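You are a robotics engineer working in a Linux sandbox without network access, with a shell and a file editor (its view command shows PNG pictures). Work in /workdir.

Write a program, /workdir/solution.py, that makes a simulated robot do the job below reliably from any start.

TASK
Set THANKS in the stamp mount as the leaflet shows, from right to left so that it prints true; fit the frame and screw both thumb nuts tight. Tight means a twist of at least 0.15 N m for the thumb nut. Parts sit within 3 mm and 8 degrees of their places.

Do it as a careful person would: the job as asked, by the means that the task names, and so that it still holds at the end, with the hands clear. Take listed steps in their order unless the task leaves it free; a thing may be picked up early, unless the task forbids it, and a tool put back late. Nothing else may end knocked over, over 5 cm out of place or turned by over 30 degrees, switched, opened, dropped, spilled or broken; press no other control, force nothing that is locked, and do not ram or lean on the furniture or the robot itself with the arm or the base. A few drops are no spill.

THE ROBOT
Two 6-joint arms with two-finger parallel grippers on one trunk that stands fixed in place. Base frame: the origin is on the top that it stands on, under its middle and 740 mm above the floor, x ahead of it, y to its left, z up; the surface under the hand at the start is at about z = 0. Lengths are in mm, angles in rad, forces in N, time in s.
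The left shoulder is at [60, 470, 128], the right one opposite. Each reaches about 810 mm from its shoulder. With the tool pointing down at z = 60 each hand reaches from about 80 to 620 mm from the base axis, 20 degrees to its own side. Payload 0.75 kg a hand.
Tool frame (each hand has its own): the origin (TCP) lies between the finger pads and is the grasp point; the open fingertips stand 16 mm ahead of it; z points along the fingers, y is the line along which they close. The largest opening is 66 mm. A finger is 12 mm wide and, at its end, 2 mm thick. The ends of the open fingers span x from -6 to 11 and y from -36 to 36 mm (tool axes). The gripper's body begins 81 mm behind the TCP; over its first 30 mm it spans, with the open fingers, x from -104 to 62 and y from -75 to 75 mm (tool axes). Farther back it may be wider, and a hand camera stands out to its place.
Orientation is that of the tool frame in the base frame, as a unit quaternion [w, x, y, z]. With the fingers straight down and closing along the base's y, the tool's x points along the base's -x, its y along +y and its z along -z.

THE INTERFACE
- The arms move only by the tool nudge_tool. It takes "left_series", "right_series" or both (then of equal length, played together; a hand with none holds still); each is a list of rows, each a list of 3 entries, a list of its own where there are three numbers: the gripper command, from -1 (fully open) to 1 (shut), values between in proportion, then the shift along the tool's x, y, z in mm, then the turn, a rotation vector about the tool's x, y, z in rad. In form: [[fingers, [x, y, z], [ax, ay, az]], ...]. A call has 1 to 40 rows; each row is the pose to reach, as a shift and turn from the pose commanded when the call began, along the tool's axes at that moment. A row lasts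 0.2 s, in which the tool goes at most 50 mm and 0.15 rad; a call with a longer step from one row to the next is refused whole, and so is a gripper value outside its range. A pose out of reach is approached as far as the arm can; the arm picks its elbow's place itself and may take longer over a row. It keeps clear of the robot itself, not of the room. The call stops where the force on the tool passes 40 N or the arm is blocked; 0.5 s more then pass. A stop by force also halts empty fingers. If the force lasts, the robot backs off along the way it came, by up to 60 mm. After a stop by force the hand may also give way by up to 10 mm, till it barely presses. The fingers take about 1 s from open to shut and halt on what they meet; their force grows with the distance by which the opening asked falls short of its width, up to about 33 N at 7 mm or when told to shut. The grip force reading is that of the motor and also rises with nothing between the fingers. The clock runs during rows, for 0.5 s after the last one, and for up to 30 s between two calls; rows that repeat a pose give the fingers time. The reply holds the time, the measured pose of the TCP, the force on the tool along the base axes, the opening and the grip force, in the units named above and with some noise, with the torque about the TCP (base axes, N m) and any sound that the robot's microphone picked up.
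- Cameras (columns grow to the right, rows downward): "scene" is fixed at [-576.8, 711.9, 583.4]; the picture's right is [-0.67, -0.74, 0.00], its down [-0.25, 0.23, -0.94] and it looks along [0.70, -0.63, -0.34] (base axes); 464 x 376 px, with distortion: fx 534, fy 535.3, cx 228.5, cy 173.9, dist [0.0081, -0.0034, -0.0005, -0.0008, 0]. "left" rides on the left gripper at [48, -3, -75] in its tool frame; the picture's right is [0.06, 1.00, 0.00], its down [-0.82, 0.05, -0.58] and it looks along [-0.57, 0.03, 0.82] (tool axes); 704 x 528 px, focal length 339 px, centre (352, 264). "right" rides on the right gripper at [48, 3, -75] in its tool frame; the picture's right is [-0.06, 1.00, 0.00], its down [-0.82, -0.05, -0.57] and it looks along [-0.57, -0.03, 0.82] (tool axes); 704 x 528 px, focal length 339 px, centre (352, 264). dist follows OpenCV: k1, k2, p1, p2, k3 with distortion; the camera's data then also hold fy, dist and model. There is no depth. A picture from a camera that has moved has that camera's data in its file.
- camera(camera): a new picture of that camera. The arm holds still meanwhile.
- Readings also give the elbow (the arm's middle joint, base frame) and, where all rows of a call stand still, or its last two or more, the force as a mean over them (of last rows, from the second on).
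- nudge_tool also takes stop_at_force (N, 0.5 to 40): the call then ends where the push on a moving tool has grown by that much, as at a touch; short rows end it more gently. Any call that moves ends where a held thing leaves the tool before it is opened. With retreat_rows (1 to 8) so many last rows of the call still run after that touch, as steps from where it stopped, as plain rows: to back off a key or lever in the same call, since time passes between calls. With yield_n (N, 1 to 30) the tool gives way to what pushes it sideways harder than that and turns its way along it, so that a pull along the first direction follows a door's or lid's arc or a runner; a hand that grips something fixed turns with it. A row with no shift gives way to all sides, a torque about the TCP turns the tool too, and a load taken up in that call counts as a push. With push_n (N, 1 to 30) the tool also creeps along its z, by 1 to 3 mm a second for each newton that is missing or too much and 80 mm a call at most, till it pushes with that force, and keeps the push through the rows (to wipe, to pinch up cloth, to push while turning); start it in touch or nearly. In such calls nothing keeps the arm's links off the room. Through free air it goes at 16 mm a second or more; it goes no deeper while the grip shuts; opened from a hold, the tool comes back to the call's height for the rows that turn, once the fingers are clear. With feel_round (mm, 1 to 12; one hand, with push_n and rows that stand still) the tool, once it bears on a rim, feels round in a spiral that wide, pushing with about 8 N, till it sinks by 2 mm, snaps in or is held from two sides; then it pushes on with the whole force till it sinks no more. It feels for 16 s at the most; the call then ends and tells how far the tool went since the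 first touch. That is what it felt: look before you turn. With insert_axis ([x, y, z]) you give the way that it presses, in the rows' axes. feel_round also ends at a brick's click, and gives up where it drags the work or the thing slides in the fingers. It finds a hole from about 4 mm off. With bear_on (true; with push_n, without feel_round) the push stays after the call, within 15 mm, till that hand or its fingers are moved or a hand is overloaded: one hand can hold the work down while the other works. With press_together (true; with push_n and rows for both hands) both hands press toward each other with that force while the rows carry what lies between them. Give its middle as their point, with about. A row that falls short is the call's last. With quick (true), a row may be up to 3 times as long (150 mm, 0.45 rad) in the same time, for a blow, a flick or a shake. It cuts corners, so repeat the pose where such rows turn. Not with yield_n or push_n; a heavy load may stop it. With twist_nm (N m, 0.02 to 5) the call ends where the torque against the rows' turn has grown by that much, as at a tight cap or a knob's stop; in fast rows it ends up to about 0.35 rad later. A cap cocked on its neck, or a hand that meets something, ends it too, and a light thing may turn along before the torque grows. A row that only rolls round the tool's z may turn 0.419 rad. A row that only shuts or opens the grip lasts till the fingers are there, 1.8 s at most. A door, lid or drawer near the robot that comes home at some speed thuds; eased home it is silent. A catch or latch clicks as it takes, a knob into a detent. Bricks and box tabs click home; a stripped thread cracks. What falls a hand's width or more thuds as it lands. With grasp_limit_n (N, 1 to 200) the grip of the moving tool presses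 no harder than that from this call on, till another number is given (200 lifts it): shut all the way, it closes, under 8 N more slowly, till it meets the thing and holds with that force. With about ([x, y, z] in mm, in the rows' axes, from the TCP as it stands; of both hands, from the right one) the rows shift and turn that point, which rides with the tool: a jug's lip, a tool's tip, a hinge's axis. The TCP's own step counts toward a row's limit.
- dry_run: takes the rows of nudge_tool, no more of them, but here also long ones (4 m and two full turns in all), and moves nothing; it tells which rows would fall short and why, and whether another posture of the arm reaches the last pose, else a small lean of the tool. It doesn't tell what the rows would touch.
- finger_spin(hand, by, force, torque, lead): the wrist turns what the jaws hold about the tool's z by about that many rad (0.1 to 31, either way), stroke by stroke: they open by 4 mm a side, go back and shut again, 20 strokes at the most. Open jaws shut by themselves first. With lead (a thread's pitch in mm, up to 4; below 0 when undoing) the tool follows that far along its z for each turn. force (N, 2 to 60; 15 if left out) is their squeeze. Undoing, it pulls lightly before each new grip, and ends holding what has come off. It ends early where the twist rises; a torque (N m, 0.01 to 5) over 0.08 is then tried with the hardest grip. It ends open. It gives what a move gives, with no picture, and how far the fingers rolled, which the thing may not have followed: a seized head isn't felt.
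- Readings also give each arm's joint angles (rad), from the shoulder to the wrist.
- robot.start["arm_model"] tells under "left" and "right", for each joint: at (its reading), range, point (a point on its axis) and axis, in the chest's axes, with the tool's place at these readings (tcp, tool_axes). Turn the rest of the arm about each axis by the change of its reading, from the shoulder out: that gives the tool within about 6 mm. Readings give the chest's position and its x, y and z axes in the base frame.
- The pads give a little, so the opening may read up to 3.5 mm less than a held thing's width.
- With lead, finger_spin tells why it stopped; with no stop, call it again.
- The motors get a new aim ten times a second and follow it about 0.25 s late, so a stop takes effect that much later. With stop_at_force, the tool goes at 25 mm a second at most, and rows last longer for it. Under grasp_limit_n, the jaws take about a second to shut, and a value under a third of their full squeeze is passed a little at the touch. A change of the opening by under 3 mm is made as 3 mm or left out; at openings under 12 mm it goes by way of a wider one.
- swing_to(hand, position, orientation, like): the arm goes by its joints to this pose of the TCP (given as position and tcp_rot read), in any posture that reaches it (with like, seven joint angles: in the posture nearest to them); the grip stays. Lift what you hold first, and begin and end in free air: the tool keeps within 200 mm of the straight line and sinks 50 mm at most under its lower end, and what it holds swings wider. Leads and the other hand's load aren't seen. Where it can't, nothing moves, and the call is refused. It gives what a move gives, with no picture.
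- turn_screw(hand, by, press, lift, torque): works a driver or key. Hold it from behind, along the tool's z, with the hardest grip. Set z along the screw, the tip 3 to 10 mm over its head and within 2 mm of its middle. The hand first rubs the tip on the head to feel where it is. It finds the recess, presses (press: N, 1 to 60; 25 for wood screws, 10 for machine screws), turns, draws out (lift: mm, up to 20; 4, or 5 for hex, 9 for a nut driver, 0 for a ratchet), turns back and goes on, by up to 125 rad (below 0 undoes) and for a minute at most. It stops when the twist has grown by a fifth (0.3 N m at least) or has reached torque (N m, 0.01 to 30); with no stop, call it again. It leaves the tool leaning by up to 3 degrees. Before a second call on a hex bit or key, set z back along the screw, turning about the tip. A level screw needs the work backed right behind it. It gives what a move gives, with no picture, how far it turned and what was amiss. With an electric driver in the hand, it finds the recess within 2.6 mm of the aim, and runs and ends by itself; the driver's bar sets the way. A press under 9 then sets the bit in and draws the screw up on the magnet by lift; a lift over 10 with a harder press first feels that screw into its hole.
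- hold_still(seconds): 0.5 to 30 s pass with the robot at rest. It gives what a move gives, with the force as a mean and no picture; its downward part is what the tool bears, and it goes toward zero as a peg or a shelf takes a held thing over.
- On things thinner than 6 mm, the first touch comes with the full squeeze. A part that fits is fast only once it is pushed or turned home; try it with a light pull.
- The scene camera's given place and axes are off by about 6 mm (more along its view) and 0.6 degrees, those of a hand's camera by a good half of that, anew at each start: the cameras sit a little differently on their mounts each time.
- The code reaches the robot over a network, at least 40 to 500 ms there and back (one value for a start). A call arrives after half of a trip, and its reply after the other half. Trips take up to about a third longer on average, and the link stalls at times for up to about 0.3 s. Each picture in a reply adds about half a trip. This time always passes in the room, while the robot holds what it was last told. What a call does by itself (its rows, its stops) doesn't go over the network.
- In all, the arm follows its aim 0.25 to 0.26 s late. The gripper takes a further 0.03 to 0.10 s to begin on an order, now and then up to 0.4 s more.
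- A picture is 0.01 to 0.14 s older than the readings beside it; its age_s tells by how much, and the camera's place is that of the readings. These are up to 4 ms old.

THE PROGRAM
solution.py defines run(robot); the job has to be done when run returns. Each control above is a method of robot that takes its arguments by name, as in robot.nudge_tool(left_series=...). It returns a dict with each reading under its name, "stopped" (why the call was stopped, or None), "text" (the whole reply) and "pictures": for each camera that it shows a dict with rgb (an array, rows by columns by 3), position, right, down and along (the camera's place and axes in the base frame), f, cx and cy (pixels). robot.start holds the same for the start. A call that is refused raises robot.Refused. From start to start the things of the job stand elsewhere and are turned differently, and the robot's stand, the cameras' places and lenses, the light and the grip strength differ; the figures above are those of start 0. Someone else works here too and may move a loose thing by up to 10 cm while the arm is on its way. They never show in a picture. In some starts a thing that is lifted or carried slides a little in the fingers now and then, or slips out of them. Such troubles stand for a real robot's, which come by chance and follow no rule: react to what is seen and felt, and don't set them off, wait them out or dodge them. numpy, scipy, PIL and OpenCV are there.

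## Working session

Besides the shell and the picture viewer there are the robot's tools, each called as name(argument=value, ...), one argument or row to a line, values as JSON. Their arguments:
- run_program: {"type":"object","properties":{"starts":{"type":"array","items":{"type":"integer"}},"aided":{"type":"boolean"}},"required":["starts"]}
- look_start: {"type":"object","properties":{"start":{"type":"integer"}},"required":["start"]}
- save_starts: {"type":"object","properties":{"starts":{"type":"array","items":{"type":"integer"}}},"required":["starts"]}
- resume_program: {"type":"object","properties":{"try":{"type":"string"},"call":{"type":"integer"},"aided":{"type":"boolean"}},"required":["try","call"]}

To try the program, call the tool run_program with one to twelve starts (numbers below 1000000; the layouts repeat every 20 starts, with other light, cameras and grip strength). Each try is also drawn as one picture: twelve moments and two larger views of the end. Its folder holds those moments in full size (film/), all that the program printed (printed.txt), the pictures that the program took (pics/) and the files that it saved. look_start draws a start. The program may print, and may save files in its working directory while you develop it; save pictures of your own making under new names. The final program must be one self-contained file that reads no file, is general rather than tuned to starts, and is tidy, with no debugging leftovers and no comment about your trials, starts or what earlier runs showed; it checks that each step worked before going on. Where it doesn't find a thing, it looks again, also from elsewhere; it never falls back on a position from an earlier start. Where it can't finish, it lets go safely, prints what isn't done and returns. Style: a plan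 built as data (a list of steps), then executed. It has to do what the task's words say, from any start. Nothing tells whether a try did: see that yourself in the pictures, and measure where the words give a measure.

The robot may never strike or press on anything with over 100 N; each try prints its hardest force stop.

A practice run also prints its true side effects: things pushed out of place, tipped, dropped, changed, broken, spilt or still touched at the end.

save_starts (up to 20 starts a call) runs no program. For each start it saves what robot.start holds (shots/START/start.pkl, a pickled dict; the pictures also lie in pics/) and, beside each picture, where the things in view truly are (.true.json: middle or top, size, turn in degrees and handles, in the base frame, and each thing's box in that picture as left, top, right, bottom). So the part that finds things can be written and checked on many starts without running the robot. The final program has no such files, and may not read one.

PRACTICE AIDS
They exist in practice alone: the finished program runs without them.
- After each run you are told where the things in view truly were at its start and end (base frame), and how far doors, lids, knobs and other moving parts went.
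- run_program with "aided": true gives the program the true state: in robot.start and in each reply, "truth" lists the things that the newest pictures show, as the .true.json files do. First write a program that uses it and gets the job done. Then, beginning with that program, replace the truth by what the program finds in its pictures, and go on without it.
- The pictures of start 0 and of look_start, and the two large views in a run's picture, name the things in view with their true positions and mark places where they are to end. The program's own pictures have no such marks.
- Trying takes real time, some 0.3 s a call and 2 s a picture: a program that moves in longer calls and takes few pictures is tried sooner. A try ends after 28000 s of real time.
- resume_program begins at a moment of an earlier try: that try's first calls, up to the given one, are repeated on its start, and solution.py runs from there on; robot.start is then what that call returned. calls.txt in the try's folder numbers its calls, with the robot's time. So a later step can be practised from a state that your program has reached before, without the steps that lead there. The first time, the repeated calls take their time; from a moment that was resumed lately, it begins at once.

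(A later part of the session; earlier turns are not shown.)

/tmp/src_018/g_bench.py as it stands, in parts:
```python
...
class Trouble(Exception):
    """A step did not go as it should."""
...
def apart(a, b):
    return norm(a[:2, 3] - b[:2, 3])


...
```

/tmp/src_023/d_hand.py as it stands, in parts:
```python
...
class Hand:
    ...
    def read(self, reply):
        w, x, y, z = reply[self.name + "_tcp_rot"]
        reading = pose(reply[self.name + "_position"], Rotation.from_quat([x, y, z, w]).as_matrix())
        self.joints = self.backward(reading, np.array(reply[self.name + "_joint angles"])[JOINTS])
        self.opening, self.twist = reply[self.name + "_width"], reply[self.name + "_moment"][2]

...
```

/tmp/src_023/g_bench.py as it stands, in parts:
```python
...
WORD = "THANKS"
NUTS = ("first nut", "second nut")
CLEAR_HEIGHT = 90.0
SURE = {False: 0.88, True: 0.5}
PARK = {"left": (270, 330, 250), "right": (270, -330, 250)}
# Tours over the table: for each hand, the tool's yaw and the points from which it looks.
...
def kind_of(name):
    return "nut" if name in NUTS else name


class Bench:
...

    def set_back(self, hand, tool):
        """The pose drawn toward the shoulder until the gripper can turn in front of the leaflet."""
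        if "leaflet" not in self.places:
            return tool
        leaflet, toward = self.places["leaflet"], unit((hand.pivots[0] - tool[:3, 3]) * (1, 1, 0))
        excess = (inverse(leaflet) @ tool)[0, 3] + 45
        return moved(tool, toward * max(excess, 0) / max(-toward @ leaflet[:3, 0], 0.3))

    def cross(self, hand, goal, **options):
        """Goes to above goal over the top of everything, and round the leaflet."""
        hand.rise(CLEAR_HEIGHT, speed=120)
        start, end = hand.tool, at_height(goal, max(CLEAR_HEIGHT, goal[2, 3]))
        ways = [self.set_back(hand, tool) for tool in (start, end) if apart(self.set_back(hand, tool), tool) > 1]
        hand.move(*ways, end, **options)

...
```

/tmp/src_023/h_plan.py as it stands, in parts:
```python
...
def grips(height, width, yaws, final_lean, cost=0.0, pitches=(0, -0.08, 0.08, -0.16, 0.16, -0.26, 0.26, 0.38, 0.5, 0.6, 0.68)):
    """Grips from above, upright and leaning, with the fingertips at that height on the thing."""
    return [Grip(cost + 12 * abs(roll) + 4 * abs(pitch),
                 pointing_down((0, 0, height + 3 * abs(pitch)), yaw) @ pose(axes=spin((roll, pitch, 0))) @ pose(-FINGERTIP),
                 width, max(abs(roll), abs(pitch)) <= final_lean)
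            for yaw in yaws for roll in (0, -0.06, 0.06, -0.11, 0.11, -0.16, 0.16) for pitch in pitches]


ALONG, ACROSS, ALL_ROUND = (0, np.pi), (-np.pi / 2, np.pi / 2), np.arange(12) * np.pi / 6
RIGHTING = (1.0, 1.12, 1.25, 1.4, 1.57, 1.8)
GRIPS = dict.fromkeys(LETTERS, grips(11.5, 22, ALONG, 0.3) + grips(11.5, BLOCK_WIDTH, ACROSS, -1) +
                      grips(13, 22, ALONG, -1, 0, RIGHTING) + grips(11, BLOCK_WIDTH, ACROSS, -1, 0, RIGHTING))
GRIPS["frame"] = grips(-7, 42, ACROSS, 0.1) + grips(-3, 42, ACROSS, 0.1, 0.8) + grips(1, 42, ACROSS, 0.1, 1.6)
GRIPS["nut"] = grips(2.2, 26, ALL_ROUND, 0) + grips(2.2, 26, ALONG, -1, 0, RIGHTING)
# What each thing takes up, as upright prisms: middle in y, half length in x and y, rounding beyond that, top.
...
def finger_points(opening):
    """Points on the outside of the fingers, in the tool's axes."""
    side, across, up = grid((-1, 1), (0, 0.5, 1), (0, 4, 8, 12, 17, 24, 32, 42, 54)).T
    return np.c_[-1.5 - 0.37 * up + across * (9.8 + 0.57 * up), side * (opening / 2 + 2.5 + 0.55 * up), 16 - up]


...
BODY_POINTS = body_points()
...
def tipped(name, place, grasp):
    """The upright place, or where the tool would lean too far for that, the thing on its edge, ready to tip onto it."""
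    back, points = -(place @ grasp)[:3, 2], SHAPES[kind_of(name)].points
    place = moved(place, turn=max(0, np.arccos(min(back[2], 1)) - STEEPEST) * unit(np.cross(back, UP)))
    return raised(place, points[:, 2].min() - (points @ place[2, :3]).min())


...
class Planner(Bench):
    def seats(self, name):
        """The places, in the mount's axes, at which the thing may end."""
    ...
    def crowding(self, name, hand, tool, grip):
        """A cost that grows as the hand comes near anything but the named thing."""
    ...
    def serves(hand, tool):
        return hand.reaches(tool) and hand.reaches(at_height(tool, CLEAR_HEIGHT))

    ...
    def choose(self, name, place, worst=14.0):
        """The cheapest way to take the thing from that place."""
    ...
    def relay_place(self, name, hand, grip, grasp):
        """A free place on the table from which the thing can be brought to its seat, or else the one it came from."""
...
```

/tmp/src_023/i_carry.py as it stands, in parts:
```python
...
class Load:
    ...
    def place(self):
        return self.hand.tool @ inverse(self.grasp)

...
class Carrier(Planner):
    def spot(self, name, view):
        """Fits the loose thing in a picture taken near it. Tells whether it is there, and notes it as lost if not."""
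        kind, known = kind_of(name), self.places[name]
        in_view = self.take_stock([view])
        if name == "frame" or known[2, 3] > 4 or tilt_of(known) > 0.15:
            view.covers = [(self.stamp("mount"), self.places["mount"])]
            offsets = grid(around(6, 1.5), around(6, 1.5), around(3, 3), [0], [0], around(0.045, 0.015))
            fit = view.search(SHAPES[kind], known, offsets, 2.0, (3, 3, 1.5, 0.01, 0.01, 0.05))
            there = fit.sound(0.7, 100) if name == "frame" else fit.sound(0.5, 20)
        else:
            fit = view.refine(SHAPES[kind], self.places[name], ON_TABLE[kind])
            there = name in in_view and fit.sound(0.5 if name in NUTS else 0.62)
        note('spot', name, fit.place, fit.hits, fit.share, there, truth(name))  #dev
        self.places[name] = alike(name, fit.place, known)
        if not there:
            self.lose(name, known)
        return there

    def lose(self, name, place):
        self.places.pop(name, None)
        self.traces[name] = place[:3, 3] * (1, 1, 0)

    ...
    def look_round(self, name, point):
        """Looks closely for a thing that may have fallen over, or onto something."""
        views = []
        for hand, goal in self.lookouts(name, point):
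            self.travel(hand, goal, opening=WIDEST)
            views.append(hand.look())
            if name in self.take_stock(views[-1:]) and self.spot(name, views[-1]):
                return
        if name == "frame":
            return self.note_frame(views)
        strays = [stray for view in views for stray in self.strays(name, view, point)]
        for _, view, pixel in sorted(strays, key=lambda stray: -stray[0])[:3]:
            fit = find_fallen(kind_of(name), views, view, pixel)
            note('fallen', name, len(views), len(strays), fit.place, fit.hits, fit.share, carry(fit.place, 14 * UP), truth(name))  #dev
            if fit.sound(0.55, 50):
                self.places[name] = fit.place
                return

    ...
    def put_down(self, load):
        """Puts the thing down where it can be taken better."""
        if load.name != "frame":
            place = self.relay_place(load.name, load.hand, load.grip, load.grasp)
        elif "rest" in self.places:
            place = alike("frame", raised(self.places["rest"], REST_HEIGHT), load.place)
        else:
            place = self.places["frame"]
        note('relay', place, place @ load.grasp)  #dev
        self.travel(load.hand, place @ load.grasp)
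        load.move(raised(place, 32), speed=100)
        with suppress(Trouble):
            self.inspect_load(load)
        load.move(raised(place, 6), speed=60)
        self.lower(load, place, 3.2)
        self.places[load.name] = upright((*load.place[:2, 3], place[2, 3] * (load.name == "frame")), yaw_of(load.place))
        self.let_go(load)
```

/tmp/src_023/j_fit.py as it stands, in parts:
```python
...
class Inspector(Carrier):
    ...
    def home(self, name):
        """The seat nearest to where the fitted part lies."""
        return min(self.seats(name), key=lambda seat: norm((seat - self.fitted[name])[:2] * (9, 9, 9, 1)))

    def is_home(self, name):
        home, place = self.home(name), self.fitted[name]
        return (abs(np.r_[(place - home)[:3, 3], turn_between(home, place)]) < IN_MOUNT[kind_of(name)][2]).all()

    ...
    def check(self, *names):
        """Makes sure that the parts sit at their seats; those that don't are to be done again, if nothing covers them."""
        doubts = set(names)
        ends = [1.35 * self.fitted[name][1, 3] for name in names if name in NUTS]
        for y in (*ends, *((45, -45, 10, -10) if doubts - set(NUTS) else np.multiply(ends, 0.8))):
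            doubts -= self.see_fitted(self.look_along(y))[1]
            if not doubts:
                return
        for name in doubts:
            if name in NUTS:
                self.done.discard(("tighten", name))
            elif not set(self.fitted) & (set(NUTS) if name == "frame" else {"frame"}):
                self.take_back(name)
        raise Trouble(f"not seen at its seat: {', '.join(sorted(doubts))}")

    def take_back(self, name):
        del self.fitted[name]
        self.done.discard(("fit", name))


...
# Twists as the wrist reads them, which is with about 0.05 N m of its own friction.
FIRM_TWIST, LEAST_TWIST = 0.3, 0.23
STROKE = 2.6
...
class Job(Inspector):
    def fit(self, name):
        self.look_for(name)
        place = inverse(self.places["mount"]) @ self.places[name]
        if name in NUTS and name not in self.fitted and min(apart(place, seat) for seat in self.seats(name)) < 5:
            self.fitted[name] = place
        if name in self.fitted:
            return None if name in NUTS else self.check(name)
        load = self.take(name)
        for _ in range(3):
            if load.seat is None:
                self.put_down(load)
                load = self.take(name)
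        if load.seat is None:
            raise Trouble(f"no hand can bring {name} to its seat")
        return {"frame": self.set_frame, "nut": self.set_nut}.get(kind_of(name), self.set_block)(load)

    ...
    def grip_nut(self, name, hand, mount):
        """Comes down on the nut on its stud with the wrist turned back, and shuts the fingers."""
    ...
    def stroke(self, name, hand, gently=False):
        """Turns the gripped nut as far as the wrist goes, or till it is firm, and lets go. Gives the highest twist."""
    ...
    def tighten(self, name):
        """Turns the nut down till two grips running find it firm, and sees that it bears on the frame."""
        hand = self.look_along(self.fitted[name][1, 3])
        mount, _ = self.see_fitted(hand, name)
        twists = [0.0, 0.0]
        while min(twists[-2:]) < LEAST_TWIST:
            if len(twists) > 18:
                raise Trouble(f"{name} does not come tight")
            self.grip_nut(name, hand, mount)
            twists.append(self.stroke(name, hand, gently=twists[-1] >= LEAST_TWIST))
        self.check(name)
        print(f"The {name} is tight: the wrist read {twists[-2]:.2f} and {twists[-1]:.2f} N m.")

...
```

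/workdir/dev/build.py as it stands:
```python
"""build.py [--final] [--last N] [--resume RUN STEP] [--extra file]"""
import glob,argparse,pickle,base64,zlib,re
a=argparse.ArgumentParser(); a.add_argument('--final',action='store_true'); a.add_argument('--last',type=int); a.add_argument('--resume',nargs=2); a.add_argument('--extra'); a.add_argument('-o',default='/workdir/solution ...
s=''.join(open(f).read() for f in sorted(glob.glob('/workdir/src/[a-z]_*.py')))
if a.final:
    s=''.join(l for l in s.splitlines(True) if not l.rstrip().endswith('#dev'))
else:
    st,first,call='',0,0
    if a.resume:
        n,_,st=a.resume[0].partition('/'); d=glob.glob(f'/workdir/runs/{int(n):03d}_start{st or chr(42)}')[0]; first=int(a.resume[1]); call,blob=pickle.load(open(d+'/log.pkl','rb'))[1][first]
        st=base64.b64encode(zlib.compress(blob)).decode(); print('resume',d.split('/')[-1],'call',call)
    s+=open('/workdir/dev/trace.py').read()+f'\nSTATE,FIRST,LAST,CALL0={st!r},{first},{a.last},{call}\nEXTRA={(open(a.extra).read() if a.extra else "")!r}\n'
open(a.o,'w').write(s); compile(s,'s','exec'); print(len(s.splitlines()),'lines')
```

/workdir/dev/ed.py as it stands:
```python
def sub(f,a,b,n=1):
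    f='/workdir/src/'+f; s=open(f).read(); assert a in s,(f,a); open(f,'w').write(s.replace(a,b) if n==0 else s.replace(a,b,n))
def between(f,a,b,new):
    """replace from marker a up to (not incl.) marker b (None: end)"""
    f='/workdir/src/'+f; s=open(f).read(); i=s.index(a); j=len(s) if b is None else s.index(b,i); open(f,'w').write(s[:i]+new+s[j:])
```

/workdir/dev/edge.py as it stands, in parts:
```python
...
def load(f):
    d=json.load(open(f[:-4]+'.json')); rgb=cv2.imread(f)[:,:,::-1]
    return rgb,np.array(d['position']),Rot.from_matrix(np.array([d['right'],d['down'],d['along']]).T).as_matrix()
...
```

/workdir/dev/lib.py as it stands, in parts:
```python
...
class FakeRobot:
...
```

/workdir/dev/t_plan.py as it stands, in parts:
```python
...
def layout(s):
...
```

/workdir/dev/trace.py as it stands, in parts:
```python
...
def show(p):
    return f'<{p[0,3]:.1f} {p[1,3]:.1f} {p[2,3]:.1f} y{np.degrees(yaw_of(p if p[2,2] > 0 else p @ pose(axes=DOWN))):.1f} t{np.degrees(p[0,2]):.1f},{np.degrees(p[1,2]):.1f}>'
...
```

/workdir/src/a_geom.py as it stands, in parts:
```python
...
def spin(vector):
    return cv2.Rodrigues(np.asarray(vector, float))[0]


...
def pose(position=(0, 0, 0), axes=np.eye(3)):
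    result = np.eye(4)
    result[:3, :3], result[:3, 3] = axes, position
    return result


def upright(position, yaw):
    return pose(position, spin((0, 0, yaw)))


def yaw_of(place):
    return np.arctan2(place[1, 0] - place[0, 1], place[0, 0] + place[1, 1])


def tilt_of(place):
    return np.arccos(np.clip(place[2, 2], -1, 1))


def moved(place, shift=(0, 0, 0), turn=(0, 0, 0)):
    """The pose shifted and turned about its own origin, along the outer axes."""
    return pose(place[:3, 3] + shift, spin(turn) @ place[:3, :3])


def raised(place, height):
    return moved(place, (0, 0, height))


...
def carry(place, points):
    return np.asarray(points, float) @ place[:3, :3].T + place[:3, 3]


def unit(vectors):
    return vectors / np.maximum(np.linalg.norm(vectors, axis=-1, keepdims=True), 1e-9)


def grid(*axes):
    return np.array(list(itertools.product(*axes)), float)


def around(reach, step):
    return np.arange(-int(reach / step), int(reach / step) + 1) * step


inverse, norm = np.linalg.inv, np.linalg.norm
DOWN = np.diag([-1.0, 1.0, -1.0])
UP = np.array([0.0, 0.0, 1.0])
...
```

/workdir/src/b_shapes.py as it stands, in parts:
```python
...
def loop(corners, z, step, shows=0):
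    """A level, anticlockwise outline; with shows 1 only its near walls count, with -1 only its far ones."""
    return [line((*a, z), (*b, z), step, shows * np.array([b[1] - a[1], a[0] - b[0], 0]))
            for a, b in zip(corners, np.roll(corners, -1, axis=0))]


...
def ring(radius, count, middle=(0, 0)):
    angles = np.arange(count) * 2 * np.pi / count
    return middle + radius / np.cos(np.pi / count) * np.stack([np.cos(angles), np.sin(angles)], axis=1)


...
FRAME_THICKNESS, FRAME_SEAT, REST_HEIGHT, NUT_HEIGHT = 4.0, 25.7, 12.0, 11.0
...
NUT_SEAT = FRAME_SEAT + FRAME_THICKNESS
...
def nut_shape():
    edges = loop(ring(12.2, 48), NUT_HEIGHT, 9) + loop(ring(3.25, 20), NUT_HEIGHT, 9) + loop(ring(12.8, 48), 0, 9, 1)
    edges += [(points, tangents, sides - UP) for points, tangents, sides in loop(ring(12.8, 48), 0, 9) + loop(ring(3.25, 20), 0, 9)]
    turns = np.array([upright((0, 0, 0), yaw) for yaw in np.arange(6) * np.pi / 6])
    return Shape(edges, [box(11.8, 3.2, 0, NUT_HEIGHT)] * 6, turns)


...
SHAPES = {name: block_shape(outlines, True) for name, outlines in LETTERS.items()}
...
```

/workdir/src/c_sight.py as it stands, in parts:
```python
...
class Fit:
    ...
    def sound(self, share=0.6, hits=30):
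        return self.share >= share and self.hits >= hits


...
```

```bash
cd /workdir; cat > /tmp/e1.py <<'EOF'
exec(open('dev/ed.py').read())
between('g_bench.py','    def set_back(self, hand, tool):','    def cross(', '''    def set_back(self, hand, tool):
        """The pose shifted until the gripper can turn clear of the robot's pole, and in front of the leaflet."""
        ahead = [np.sqrt(max(0, POLE_ROOM ** 2 - y * y)) - x for x, y, _ in carry(tool, [(0, 0, 0), hand.wrist])]
        tool = moved(tool, (max(0, *ahead), 0, 0))
        if "leaflet" not in self.places:
            return tool
        leaflet, toward = self.places["leaflet"], unit((hand.pivots[0] - tool[:3, 3]) * (1, 1, 0))
        excess = (inverse(leaflet) @ tool)[0, 3] + 45
        return moved(tool, toward * max(excess, 0) / max(-toward @ leaflet[:3, 0], 0.3))

''')
sub('g_bench.py','CLEAR_HEIGHT = 90.0\n','CLEAR_HEIGHT = 90.0\nPOLE_ROOM = 170.0\n')
sub('g_bench.py','over the top of everything, and round the leaflet.','over the top of everything, and round the pole and the leaflet.')
# nut flip
sub('h_plan.py','RIGHTING = (1.0, 1.12, 1.25, 1.4, 1.57, 1.8)\n','''# Leans against a thing's own axes, for one that lies on its side, and for one that lies upside down.
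RIGHTING, OVERTURNING = (1.0, 1.12, 1.25, 1.4, 1.57, 1.8), (2.45, 2.55)
''')
sub('h_plan.py','GRIPS["nut"] = grips(2.2, 26, ALL_ROUND, 0) + grips(2.2, 26, ALONG, -1, 0, RIGHTING)',
'''GRIPS["nut"] = (grips(2.2, 26, ALL_ROUND, 0) + grips(2.2, 26, ALONG, -1, 0, RIGHTING) +
                grips(-2, 26, ALONG, -1, 0, OVERTURNING))''')
sub('i_carry.py','''        self.places[load.name] = upright((*load.place[:2, 3], place[2, 3] * (load.name == "frame")), yaw_of(load.place))
''','''        standing = upright((*load.place[:2, 3], place[2, 3] * (load.name == "frame")), yaw_of(load.place))
        self.places[load.name] = load.place if tilt_of(place) > 1.2 else standing
''')
sub('i_carry.py','known, offsets, 2.0, (3, 3, 1.5, 0.01, 0.01, 0.05))','known, offsets, 2.0, (3, 3, 1.5, tilting, tilting, 0.05))')
sub('i_carry.py','''            offsets = grid(around(6, 1.5), around(6, 1.5), around(3, 3), [0], [0], around(0.045, 0.015))
''','''            offsets = grid(around(6, 1.5), around(6, 1.5), around(3, 3), [0], [0], around(0.045, 0.015))
            tilting = 0.04 if tilt_of(known) > 0.15 else 0.01
''')
sub('i_carry.py','if fit.sound(0.55, 50):','if fit.sound(0.5, 50):')
sub('j_fit.py','''            elif not set(self.fitted) & (set(NUTS) if name == "frame" else {"frame"}):
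                self.take_back(name)
''','''            elif not set(self.fitted) & (set(NUTS) if name == "frame" else {"frame"}):
                if self.is_home(name):
                    self.lose(name, self.places[name])
                self.take_back(name)
''')
sub('j_fit.py','''        if name in NUTS and name not in self.fitted and min(apart(place, seat) for seat in self.seats(name)) < 5:
            self.fitted[name] = place
''','''        if name in NUTS and tilt_of(place) < 1 and min(apart(place, seat) for seat in self.seats(name)) < 5:
            self.fitted.setdefault(name, place)
''')
between('j_fit.py','''        while min(twists[-2:]) < LEAST_TWIST:''','''        print(f"The {name} is tight''','''        while min(twists[-2:]) < LEAST_TWIST and len(twists) < 18:
            self.grip_nut(name, hand, mount)
            twists.append(self.stroke(name, hand, gently=twists[-1] >= LEAST_TWIST))
        self.check(name)
        if max(twists) < IDLE_TWIST:
            self.take_back(name)
            self.places[name] = self.places["mount"] @ pose(self.home_of(name) + NUT_HEIGHT * UP, DOWN)
            raise Trouble(f"{name} turns freely at its seat, and is to be turned over")
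        if min(twists[-2:]) < LEAST_TWIST:
            raise Trouble(f"{name} does not come tight")
''')
sub('j_fit.py','''            self.take_back(name)
            self.places[name] = self.places["mount"] @ pose(self.home_of(name) + NUT_HEIGHT * UP, DOWN)
''','''            self.places[name] = self.places["mount"] @ pose(self.home(name)[:3, 3] + NUT_HEIGHT * UP, DOWN)
            self.take_back(name)
''')
sub('j_fit.py','FIRM_TWIST, LEAST_TWIST = 0.3, 0.23','FIRM_TWIST, LEAST_TWIST, IDLE_TWIST = 0.3, 0.23, 0.15')
sub('b_shapes.py','''    edges += [(points, tangents, sides - UP) for points, tangents, sides in loop(ring(12.8, 48), 0, 9) + loop(ring(3.25, 20), 0, 9)]
''','''    underside = loop(ring(12.8, 48), 0, 9) + loop(ring(3.25, 20), 0, 9)
    edges += [(points, tangents, sides - UP) for points, tangents, sides in underside]
''')
EOF
python3 /tmp/e1.py; cat dev/t_plan.py; grep -n "DROPPED\|TROUBLE" runs/023_start316/notes.txt | cut -c1-150 | head; grep -n "STEP" runs/023_start316/notes.txt | tail -8
```

```text
exec(open('/workdir/dev/lib.py').read())
import sys,time
LEAF={4:(614,-79,-89),8:(554,-70,-87),10:(571,-201,-89),17:(600,-170,-90)}
def layout(s):
    T={}
    for c in ['left','right','scene']:
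        for t in json.load(open(f'shots/{s}/pics/000_{c}.true.json'))['things']: T[(t['name'],tuple(t['centre']))]=t
    for d in glob.glob(f'runs/01[28]_start{s}/log.pkl')[-1:]:
        seen={k[0] for k in T if k[0]!='thumb nut'}
        for l in pickle.load(open(d,'rb'))[0][:45]:
            for t in l[2].get('truth') or []:
                if t['name'] not in seen and t['name']!='thumb nut': T[(t['name'],tuple(t['centre']))]=t; seen.add(t['name'])
    P={'pole':STILL}
    for t in T.values():
        n=t['name']; y=np.radians(t['yaw']); c=t['centre']
        if 'block' in n: P[n[7].upper()]=upright((*c[:2],0),y)
        if n=='thumb nut': P[NUTS[NUTS[0] in P]]=upright((*c[:2],0),0)
        if n=='metal frame': P['frame']=upright((*c[:2],12),y+np.pi/2); P['rest']=raised(P['frame'],-12)
        if n=='stamp mount': P['mount']=upright((*c[:2],0),0)
        if n=='leaflet' and c[1]<300: P['leaflet']=upright((*c[:2],0),y+np.pi/2)@pose((-92,0,0))
    if 'leaflet' not in P: c=LEAF[s]; P['leaflet']=upright((*c[:2],0),np.radians(c[2]+90))@pose((-92,0,0))
    if 'mount' not in P:
        P['mount']=upright({8:(285,-120,0),17:(335,-170,0)}.get(s,(335,-70,0)),0)
    return P
if __name__=='__main__':
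  for s in map(int,sys.argv[1:] or range(20)):
    job=Job(FakeRobot(pickle.load(open(f'shots/{s}/start.pkl','rb')))); job.places=layout(s); out=[]; t0=time.time()
    for name in (*WORD,'frame',*NUTS):
        if name not in job.places: out.append(name+':?'); continue
        m=job.choose(name,job.places[name]); d=lambda m:f"{m.hand.name[0]}{m.cost:.1f}"+(f"[{np.degrees(m.grip.grasp[2,1]):.0f},{np.degrees(m.grip.grasp[2,0]):.0f}]" if m.grip.grasp[2,2]>-.999 else '')
        if m.hand is None: out.append(name+':NOHAND'); continue
        o=f'{name[:5]}:{d(m)}'
        if m.seat is None:
            try:
                p=job.relay_place(name,m.hand,m.grip,m.grip.grasp); m=job.choose(name,p); o+=f'>({p[0,3]:.0f},{p[1,3]:.0f}){d(m)}'
            except Trouble as e: o+='>NONE'; m.seat=job.seats(name)[0]
        job.places[name]=job.places['mount']@m.seat; job.fitted[name]=m.seat; out.append(o)
    print(s,f'{time.time()-t0:.0f}s',' '.join(out),flush=True)
75:[117 p29 193s] DROPPED N <176.0 -176.8 64.1 y29.6 t0.0,-0.0> ['146,-198,14/-127/0']
76:[117 p29 193s] TROUBLE fit N let go on purpose
101:[156 p36 251s] DROPPED K <377.8 64.7 62.7 y-41.8 t0.5,-0.4> ['391,120,14/-21/0']
102:[156 p36 251s] TROUBLE fit K let go on purpose
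125:[190 p43 302s] DROPPED S <261.0 -246.4 60.4 y60.5 t-0.5,-0.1> ['262,-242,14/61/0']
126:[190 p43 302s] TROUBLE fit S let go on purpose
236:[362 p61 671s] DROPPED second nut <331.9 -169.4 71.9 y87.2 t0.1,-0.1> ['335,21,35/-3/0', '323,-226,6/-131/180']
237:[362 p61 671s] TROUBLE fit second nut let go on purpose
246:[369 p62 683s] TROUBLE tighten second nut the grasp on second nut missed
303:[550 p67 1195s] TROUBLE tighten second nut second nut does not come tight
238:[364 p61 673s] ==== STEP 15 fit second nut
239:[364 p61 673s] ==== STEP 16 tighten second nut
247:[371 p62 686s] ==== STEP 17 fit second nut
262:[395 p66 732s] ==== STEP 18 tighten second nut
304:[551 p67 1196s] ==== STEP 19 tighten second nut
345:[705 p68 1666s] ==== STEP 20 tighten second nut
386:[859 p69 2141s] ==== STEP 21 tighten second nut
430:[1019 p70 2616s] ==== STEP 22 end
```

```bash
cd /workdir; cat > dev/t_flip.py <<'EOF'
exec(open('dev/t_plan.py').read().split("if __name__")[0])
for s in map(int,sys.argv[1:]):
  for y in (-92,92):
    job=Job(FakeRobot(pickle.load(open(f'shots/{s}/start.pkl','rb')))); job.places=layout(s); t0=time.time(); out=[]
    for n in (*WORD,'frame'): job.fitted[n]=job.seats(n)[0]; job.places[n]=job.places['mount']@job.fitted[n]
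    name=NUTS[0]; job.places[name]=job.places['mount']@pose((0,y,NUT_SEAT+NUT_HEIGHT),DOWN)
    for k in range(4):
        m=job.choose(name,job.places[name])
        if m.hand is None: out.append('NOHAND'); break
        t=job.places[name]@m.grip.grasp; out.append(f'{m.hand.name[0]}{m.cost:.1f} {show(t)}')
        if m.seat is not None: break
        p=job.relay_place(name,m.hand,m.grip,m.grip.grasp); out.append(f'> {p[0,3]:.0f},{p[1,3]:.0f},{p[2,3]:.0f} tilt{np.degrees(tilt_of(p)):.0f}')
        job.places[name]=p if tilt_of(p)>1.2 else upright((*p[:2,3],0),yaw_of(p))
    print(s,y,f'{time.time()-t0:.0f}s',*out,flush=True)
EOF
python3 dev/t_flip.py 0 3 16 10; python3 dev/t_plan.py 1 8 10 13
```

```text
0 -92 18s r11.7 <327.4 -162.0 49.8 y0.0 t36.5,0.0> > 335,-162,41 tilt180 r11.7 <327.4 -162.0 49.8 y0.0 t36.5,0.0> > 335,-162,41 tilt180 r11.7 <327.4 -162.0 49.8 y0.0 t36.5,0.0> > 335,-162,41 tilt180 r11.7 <327.4 -162.0 49.8 y0.0 t36.5,0.0> > 335,-162,41 tilt180
0 92 15s r11.7 <327.4 22.0 49.8 y0.0 t36.5,0.0> > 335,22,41 tilt180 r11.7 <327.4 22.0 49.8 y0.0 t36.5,0.0> > 335,22,41 tilt180 r11.7 <327.4 22.0 49.8 y0.0 t36.5,0.0> > 335,22,41 tilt180 r11.7 <327.4 22.0 49.8 y0.0 t36.5,0.0> > 335,22,41 tilt180
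3 -92 18s r11.7 <327.4 -162.0 49.8 y0.0 t36.5,0.0> > 335,-162,41 tilt180 r11.7 <327.4 -162.0 49.8 y0.0 t36.5,0.0> > 335,-162,41 tilt180 r11.7 <327.4 -162.0 49.8 y0.0 t36.5,0.0> > 335,-162,41 tilt180 r11.7 <327.4 -162.0 49.8 y0.0 t36.5,0.0> > 335,-162,41 tilt180
3 92 16s r11.7 <327.4 22.0 49.8 y0.0 t36.5,0.0> > 335,22,41 tilt180 r11.7 <327.4 22.0 49.8 y0.0 t36.5,0.0> > 335,22,41 tilt180 r11.7 <327.4 22.0 49.8 y0.0 t36.5,0.0> > 335,22,41 tilt180 r11.7 <327.4 22.0 49.8 y0.0 t36.5,0.0> > 335,22,41 tilt180
16 -92 18s r11.7 <327.4 -162.0 49.8 y0.0 t36.5,0.0> > 335,-162,41 tilt180 r11.7 <327.4 -162.0 49.8 y0.0 t36.5,0.0> > 335,-162,41 tilt180 r11.7 <327.4 -162.0 49.8 y0.0 t36.5,0.0> > 335,-162,41 tilt180 r11.7 <327.4 -162.0 49.8 y0.0 t36.5,0.0> > 335,-162,41 tilt180
16 92 17s r11.7 <327.4 22.0 49.8 y0.0 t36.5,0.0> > 335,22,41 tilt180 r11.7 <327.4 22.0 49.8 y0.0 t36.5,0.0> > 335,22,41 tilt180 r11.7 <327.4 22.0 49.8 y0.0 t36.5,0.0> > 335,22,41 tilt180 r11.7 <327.4 22.0 49.8 y0.0 t36.5,0.0> > 335,22,41 tilt180
10 -92 17s r11.7 <327.4 -162.0 49.8 y0.0 t36.5,0.0> > 335,-162,41 tilt180 r11.7 <327.4 -162.0 49.8 y0.0 t36.5,0.0> > 335,-162,41 tilt180 r11.7 <327.4 -162.0 49.8 y0.0 t36.5,0.0> > 335,-162,41 tilt180 r11.7 <327.4 -162.0 49.8 y0.0 t36.5,0.0> > 335,-162,41 tilt180
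10 92 13s r11.7 <327.4 22.0 49.8 y0.0 t36.5,0.0> > 335,22,41 tilt180 r11.7 <327.4 22.0 49.8 y0.0 t36.5,0.0> > 335,22,41 tilt180 r11.7 <327.4 22.0 49.8 y0.0 t36.5,0.0> > 335,22,41 tilt180 r11.7 <327.4 22.0 49.8 y0.0 t36.5,0.0> > 335,22,41 tilt180
1 1s T:r0.0 H:r0.0 A:r0.0 N:r0.0 K:l0.0 S:r0.9[0,9] frame:r0.0 first:l0.0 secon:r0.0
8 1s T:r0.0 H:r0.8[0,5] A:r0.0 N:r1.5[0,5]>(192,20)r0.0 K:r0.0 S:r0.0 frame:r0.0 first:r0.0 secon:r0.0
10 1s T:r0.0 H:r0.0 A:l1.2>(168,56)r0.0 N:r0.0 K:r0.0 S:l4.7[-3,36]>(168,56)r0.0 frame:r0.0 first:l0.0 secon:r0.0
13 2s T:l1.2>(192,56)r0.0 H:l1.2>(192,56)r0.0 A:l1.0[0,-15] N:r0.0 K:r0.1 S:r0.0 frame:r0.0 first:l0.0 secon:r0.0
```

```bash
cd /workdir; cat > /tmp/t2.py <<'EOF'
exec(open('dev/t_plan.py').read().split("if __name__")[0])
job=Job(FakeRobot(pickle.load(open(f'shots/0/start.pkl','rb')))); job.places=layout(0); h=job.hands[1]
for name,hh,w,ps in (('first nut',-2,26,(2.45,2.55,-2.45)),('first nut',2.2,26,(1.0,1.25,-1.0)),('T',13,22,(1.0,1.25,-1.0))):
  for p in ps:
    g=grips(hh,w,[0],-1,0,(p,))[0]
    for yaw in (0,np.pi/2,np.pi):
        pl=tipped(name,upright((200,-200,0),yaw),g.grasp); t=pl@g.grasp
        print(name,p,round(yaw,1),show(t),'x',t[:3,0].round(2),'tilt %.2f'%tilt_of(pl),'body %.1f'%carry(t,BODY_POINTS)[:,2].min(),'fing %.1f'%carry(t,finger_points(g.width))[:,2].min(),job.serves(h,t),round(job.crowding(name,h,t,g),1))
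EOF
python3 /tmp/t2.py; grep -h "relay\|approach" runs/023_start30[369]/notes.txt | head -8; grep -h "relay\|approach\|fallen" runs/023_start309/notes.txt | tail -5
```

```text
first nut 2.45 0 <208.7 -200.0 20.9 y0.0 t-41.9,0.0> x [-0.68  0.    0.73] tilt 1.63 body 0.1 fing 8.9 True 25.2
first nut 2.45 1.6 <200.0 -191.3 20.9 y90.0 t-0.0,-41.9> x [-0.   -0.68  0.73] tilt 1.63 body 0.1 fing 8.9 True 30.4
first nut 2.45 3.1 <191.3 -200.0 20.9 y180.0 t41.9,-0.0> x [ 0.68 -0.    0.73] tilt 1.63 body 0.1 fing 8.9 True 15.8
first nut 2.55 0 <208.4 -200.0 21.3 y0.0 t-41.9,0.0> x [-0.68  0.    0.73] tilt 1.73 body 0.5 fing 9.3 True 25.2
first nut 2.55 1.6 <200.0 -191.6 21.3 y90.0 t-0.0,-41.9> x [-0.   -0.68  0.73] tilt 1.73 body 0.5 fing 9.3 True 29.7
first nut 2.55 3.1 <191.6 -200.0 21.3 y180.0 t41.9,-0.0> x [ 0.68 -0.    0.73] tilt 1.73 body 0.5 fing 9.3 True 15.1
first nut -2.45 0 <196.0 -200.0 25.9 y0.0 t41.9,0.0> x [-0.68  0.   -0.73] tilt 1.63 body 35.8 fing 8.9 True 0.1
first nut -2.45 1.6 <200.0 -204.0 25.9 y90.0 t0.0,41.9> x [-0.   -0.68 -0.73] tilt 1.63 body 35.8 fing 8.9 True 0.0
first nut -2.45 3.1 <204.0 -200.0 25.9 y180.0 t-41.9,0.0> x [ 0.68 -0.   -0.73] tilt 1.63 body 35.8 fing 8.9 True 0.5
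first nut 1.0 0 <213.1 -200.0 15.8 y0.0 t-41.9,0.0> x [-0.68  0.    0.73] tilt 0.18 body -4.9 fing 3.8 True 33.7
first nut 1.0 1.6 <200.0 -186.9 15.8 y90.0 t-0.0,-41.9> x [-0.   -0.68  0.73] tilt 0.18 body -4.9 fing 3.8 True 36.1
first nut 1.0 3.1 <186.9 -200.0 15.8 y180.0 t41.9,-0.0> x [ 0.68 -0.    0.73] tilt 0.18 body -4.9 fing 3.8 True 25.1
first nut 1.25 0 <211.5 -200.0 19.2 y0.0 t-41.9,0.0> x [-0.68  0.    0.73] tilt 0.43 body -1.6 fing 7.2 True 27.7
first nut 1.25 1.6 <200.0 -188.5 19.2 y90.0 t-0.0,-41.9> x [-0.   -0.68  0.73] tilt 0.43 body -1.6 fing 7.2 True 33.6
first nut 1.25 3.1 <188.5 -200.0 19.2 y180.0 t41.9,-0.0> x [ 0.68 -0.    0.73] tilt 0.43 body -1.6 fing 7.2 True 19.0
first nut -1.0 0 <191.6 -200.0 20.8 y0.0 t41.9,0.0> x [-0.68  0.   -0.73] tilt 0.18 body 30.7 fing 3.8 True 0.1
first nut -1.0 1.6 <200.0 -208.4 20.8 y90.0 t0.0,41.9> x [-0.   -0.68 -0.73] tilt 0.18 body 30.7 fing 3.8 True 0.0
first nut -1.0 3.1 <208.4 -200.0 20.8 y180.0 t-41.9,0.0> x [ 0.68 -0.   -0.73] tilt 0.18 body 30.7 fing 3.8 True 3.6
T 1.0 0 <211.2 -200.0 25.9 y0.0 t-41.9,0.0> x [-0.68  0.    0.73] tilt 0.18 body 5.1 fing 13.9 True 25.2
T 1.0 1.6 <200.0 -188.8 25.9 y90.0 t-0.0,-41.9> x [-0.   -0.68  0.73] tilt 0.18 body 5.1 fing 13.9 True 21.3
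T 1.0 3.1 <188.8 -200.0 25.9 y180.0 t41.9,-0.0> x [ 0.68 -0.    0.73] tilt 0.18 body 5.1 fing 13.9 True 6.7
T 1.25 0 <207.0 -200.0 27.8 y0.0 t-41.9,0.0> x [-0.68  0.    0.73] tilt 0.43 body 7.0 fing 15.7 True 25.2
T 1.25 1.6 <200.0 -193.0 27.8 y90.0 t-0.0,-41.9> x [-0.   -0.68  0.73] tilt 0.43 body 7.0 fing 15.7 True 17.9
T 1.25 3.1 <193.0 -200.0 27.8 y180.0 t41.9,-0.0> x [ 0.68 -0.    0.73] tilt 0.43 body 7.0 fing 15.7 True 3.4
T -1.0 0 <193.5 -200.0 30.9 y0.0 t41.9,0.0> x [-0.68  0.   -0.73] tilt 0.18 body 40.8 fing 13.9 True 0.1
T -1.0 1.6 <200.0 -206.5 30.9 y90.0 t0.0,41.9> x [-0.   -0.68 -0.73] tilt 0.18 body 40.8 fing 13.9 True 0.0
T -1.0 3.1 <206.5 -200.0 30.9 y180.0 t-41.9,0.0> x [ 0.68 -0.   -0.73] tilt 0.18 body 40.8 fing 13.9 True 0.2
[30 p13 33s] approach T left 1.20 <254.4 145.1 27.5 y50.0 t0.0,0.0> relay
[37 p14 64s] relay <144.0 68.0 0.0 y0.0 t0.0,0.0> <147.1 67.7 27.9 y-0.2 t-0.2,-0.0>
[49 p18 86s] approach T right 4.04 <228.2 121.1 20.0 y41.0 t33.3,31.8> relay
[57 p19 110s] relay <144.0 68.0 0.0 y0.0 t0.0,0.0> <155.8 67.7 24.3 y-0.4 t-36.2,0.1>
[66 p20 126s] approach T right 0.00 <147.8 68.2 27.5 y-0.1 t0.0,0.0> direct
[87 p24 155s] approach H right 0.30 <287.7 -310.9 27.5 y45.0 t0.0,0.0> direct
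[108 p28 187s] approach A right 0.45 <446.4 -149.2 27.5 y45.0 t0.0,0.0> direct
[129 p32 216s] approach N right 0.00 <386.2 -351.4 27.5 y80.0 t0.0,0.0> direct
[423 p77 832s] relay <204.0 44.0 0.0 y0.0 t0.0,0.0> <205.6 46.9 19.0 y60.1 t-0.0,-0.1>
[437 p81 857s] fallen second nut 3 3 <251.6 81.8 8.7 y133.0 t-39.0,42.0> 152 0.79 [242.12  92.02   8.52] ['246,86,13/45/90', '336,22,35/-80/0']
[437 p81 857s] approach second nut left 3.79 <241.1 93.0 20.3 y-47.2 t32.5,-34.9> relay
[445 p82 882s] relay <192.0 56.0 0.0 y-150.0 t0.0,0.0> <202.5 61.8 15.5 y30.1 t-27.9,-16.2>
[455 p83 901s] approach second nut right 0.00 <189.5 54.9 18.2 y-150.0 t0.0,0.0> direct
```

```bash
cd /workdir; cat > /tmp/e2.py <<'EOF'
exec(open('dev/ed.py').read())
sub('h_plan.py','RIGHTING, OVERTURNING = (1.0, 1.12, 1.25, 1.4, 1.57, 1.8), (2.45, 2.55)','RIGHTING, OVERTURNING = (-0.9, -1.0, -1.12, -1.25, -1.4, -1.57, -1.8), (-2.5, -2.6)')
EOF
python3 /tmp/e2.py; python3 dev/t_flip.py 0 16 10 13; cat > dev/t_lie.py <<'EOF'
exec(open('dev/t_plan.py').read().split("if __name__")[0])
rng=np.random.default_rng(1)
for s in map(int,sys.argv[1:]):
  for rep in range(6):
    job=Job(FakeRobot(pickle.load(open(f'shots/{s}/start.pkl','rb')))); job.places=layout(s); t0=time.time(); out=[]
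    name=['T','A','S','K',NUTS[0],'H'][rep]; p0=job.places[name]
    lie=[(0,np.pi/2,0),(0,-np.pi/2,0),(1.8,0,0),(-1.8,0,0),(0,np.pi/2,0),(0,np.pi/2,0)][rep]
    p=upright(p0[:3,3],rng.uniform(0,6.28))@pose(axes=spin(lie)); p=raised(p,-carry(p,SHAPES[kind_of(name)].points)[:,2].min()); job.places[name]=p
    for k in range(4):
        m=job.choose(name,job.places[name])
        if m.hand is None: out.append('NOHAND'); break
        t=job.places[name]@m.grip.grasp; out.append(f'{m.hand.name[0]}{m.cost:.1f} g{m.grip.cost:.1f} {show(t)}')
        if m.seat is not None: break
        p=job.relay_place(name,m.hand,m.grip,m.grip.grasp); out.append(f'> {p[0,3]:.0f},{p[1,3]:.0f},{p[2,3]:.0f} tilt{np.degrees(tilt_of(p)):.0f}')
        job.places[name]=p if tilt_of(p)>1.2 else upright((*p[:2,3],0),yaw_of(p))
    print(s,name,f'{time.time()-t0:.0f}s',*out[:-1],out[-1][:5],flush=True)
EOF
python3 dev/t_lie.py 0 8 13
```

```text
0 -92 6s r11.9 <347.3 -162.0 46.0 y0.0 t-34.3,0.0> > 180,-88,13 tilt96 r5.0 <195.8 -88.0 24.3 y180.0 t-48.2,-0.0> > 180,-88,0 tilt0 r0.0 <182.9 -86.3 18.2 y30.0 t0.0,0.0>
0 92 7s r11.9 <322.7 22.0 46.0 y-180.0 t34.3,0.0> > 180,-88,13 tilt96 r4.1 <187.9 -101.7 24.3 y120.0 t-24.1,41.8> > 180,-88,0 tilt0 r0.0 <177.1 -86.3 18.2 y150.0 t0.0,0.0>
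16 -92 7s r11.9 <347.3 -162.0 46.0 y0.0 t-34.3,0.0> > 240,-160,13 tilt96 r5.4 <257.9 -160.0 23.0 y0.0 t-36.0,0.0> > 240,-160,2 tilt10 r0.0 <243.4 -160.0 18.2 y0.0 t0.0,0.0>
16 92 7s r11.9 <322.7 22.0 46.0 y-180.0 t34.3,0.0> > 240,-160,13 tilt96 r4.1 <247.9 -173.7 24.3 y120.0 t-24.1,41.8> > 240,-160,0 tilt0 r0.0 <238.3 -157.1 18.2 y120.0 t0.0,0.0>
10 -92 10s r11.9 <347.3 -162.0 46.0 y0.0 t-34.3,0.0> > 132,-160,13 tilt96 r4.1 <147.8 -160.0 24.3 y180.0 t-48.2,-0.0> > 132,-160,0 tilt0 r0.0 <135.4 -160.0 18.2 y0.0 t0.0,0.0>
10 92 7s r11.9 <322.7 22.0 46.0 y-180.0 t34.3,0.0> > 132,-160,13 tilt96 r4.1 <116.2 -160.0 24.3 y-0.0 t48.2,-0.0> > 132,-160,0 tilt0 r0.0 <135.4 -160.0 18.2 y0.0 t0.0,0.0>
13 -92 10s r11.9 <347.3 -162.0 46.0 y0.0 t-34.3,0.0> > 168,-112,13 tilt96 r4.4 <183.8 -112.0 24.3 y180.0 t-48.2,-0.0> > 168,-112,0 tilt0 r0.0 <168.0 -108.6 18.2 y90.0 t0.0,0.0>
13 92 7s r11.9 <322.7 22.0 46.0 y-180.0 t34.3,0.0> > 168,-112,13 tilt96 r4.1 <168.0 -127.8 24.3 y90.0 t0.0,48.2> > 168,-112,0 tilt0 r0.0 <168.0 -108.6 18.2 y90.0 t0.0,0.0>
0 T 3s r8.4 g7.2 <141.0 -2.3 25.9 y-175.8 t-13.0,-0.9> > 156,-160,9 tilt56 r0.0 
0 A 2s r5.8 g3.1 <413.4 20.8 21.3 y-15.3 t45.9,-11.5> > 156,-160,0 tilt0 r0.0 
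0 S 1s r6.9 g5.0 <268.2 57.2 24.9 y-38.1 t-23.6,18.5> > 156,-160,6 tilt25 r0.0 
0 K 1s l5.7 g4.5 <327.5 192.3 23.5 y71.3 t-11.5,-34.1> > 168,56,5 tilt17 r0.0 
0 first nut 3s l3.8 g2.4 <427.2 -34.8 24.6 y-67.8 t17.9,-43.8> > 168,56,0 tilt0 r0.0 
0 H 2s NOHAN
8 T 1s r6.8 g5.6 <107.9 -257.6 24.7 y-62.2 t-4.5,8.6> > 192,20,5 tilt33 r0.0 
8 A 1s r4.1 g2.7 <273.1 49.1 22.2 y147.2 t-37.5,24.1> > 192,20,0 tilt0 r0.0 
8 S 1s r6.2 g5.0 <274.2 -300.6 24.9 y107.8 t9.1,-28.5> > 192,20,6 tilt25 r0.0 
8 K 1s l5.8 g4.5 <361.4 -49.7 23.5 y99.9 t6.2,-35.5> > 192,56,5 tilt17 r0.0 
8 first nut 3s r3.7 g2.4 <75.3 -91.3 24.6 y91.1 t-0.9,47.3> > 192,20,0 tilt0 r0.0 
8 H 1s r3.7 g2.4 <453.1 -349.8 21.3 y13.6 t46.0,11.1> > 192,20,0 tilt0 r0.0 
13 T 1s l3.7 g2.4 <408.2 155.6 21.3 y-61.4 t22.7,-41.5> > 192,56,0 tilt0 r0.0 
13 A 1s l3.7 g2.4 <226.2 189.9 21.3 y-76.3 t11.2,-45.9> > 192,56,0 tilt0 r0.0 
13 S 0s NOHAN
13 K 1s r5.7 g4.5 <106.3 -31.5 23.5 y-106.8 t10.4,34.5> > 156,-124,5 tilt17 r0.0 
13 first nut 2s l3.7 g2.4 <274.2 95.4 24.6 y-131.8 t-31.5,-35.3> > 192,56,0 tilt0 r0.0 
13 H 1s l3.8 g2.4 <364.8 106.1 21.3 y-35.0 t38.8,-27.1> > 192,56,0 tilt0 r0.0 
```

```bash
cd /workdir
python3 dev/build.py; rm -rf /tmp/src_024; cp -r src /tmp/src_024
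```

```text
1754 lines
```

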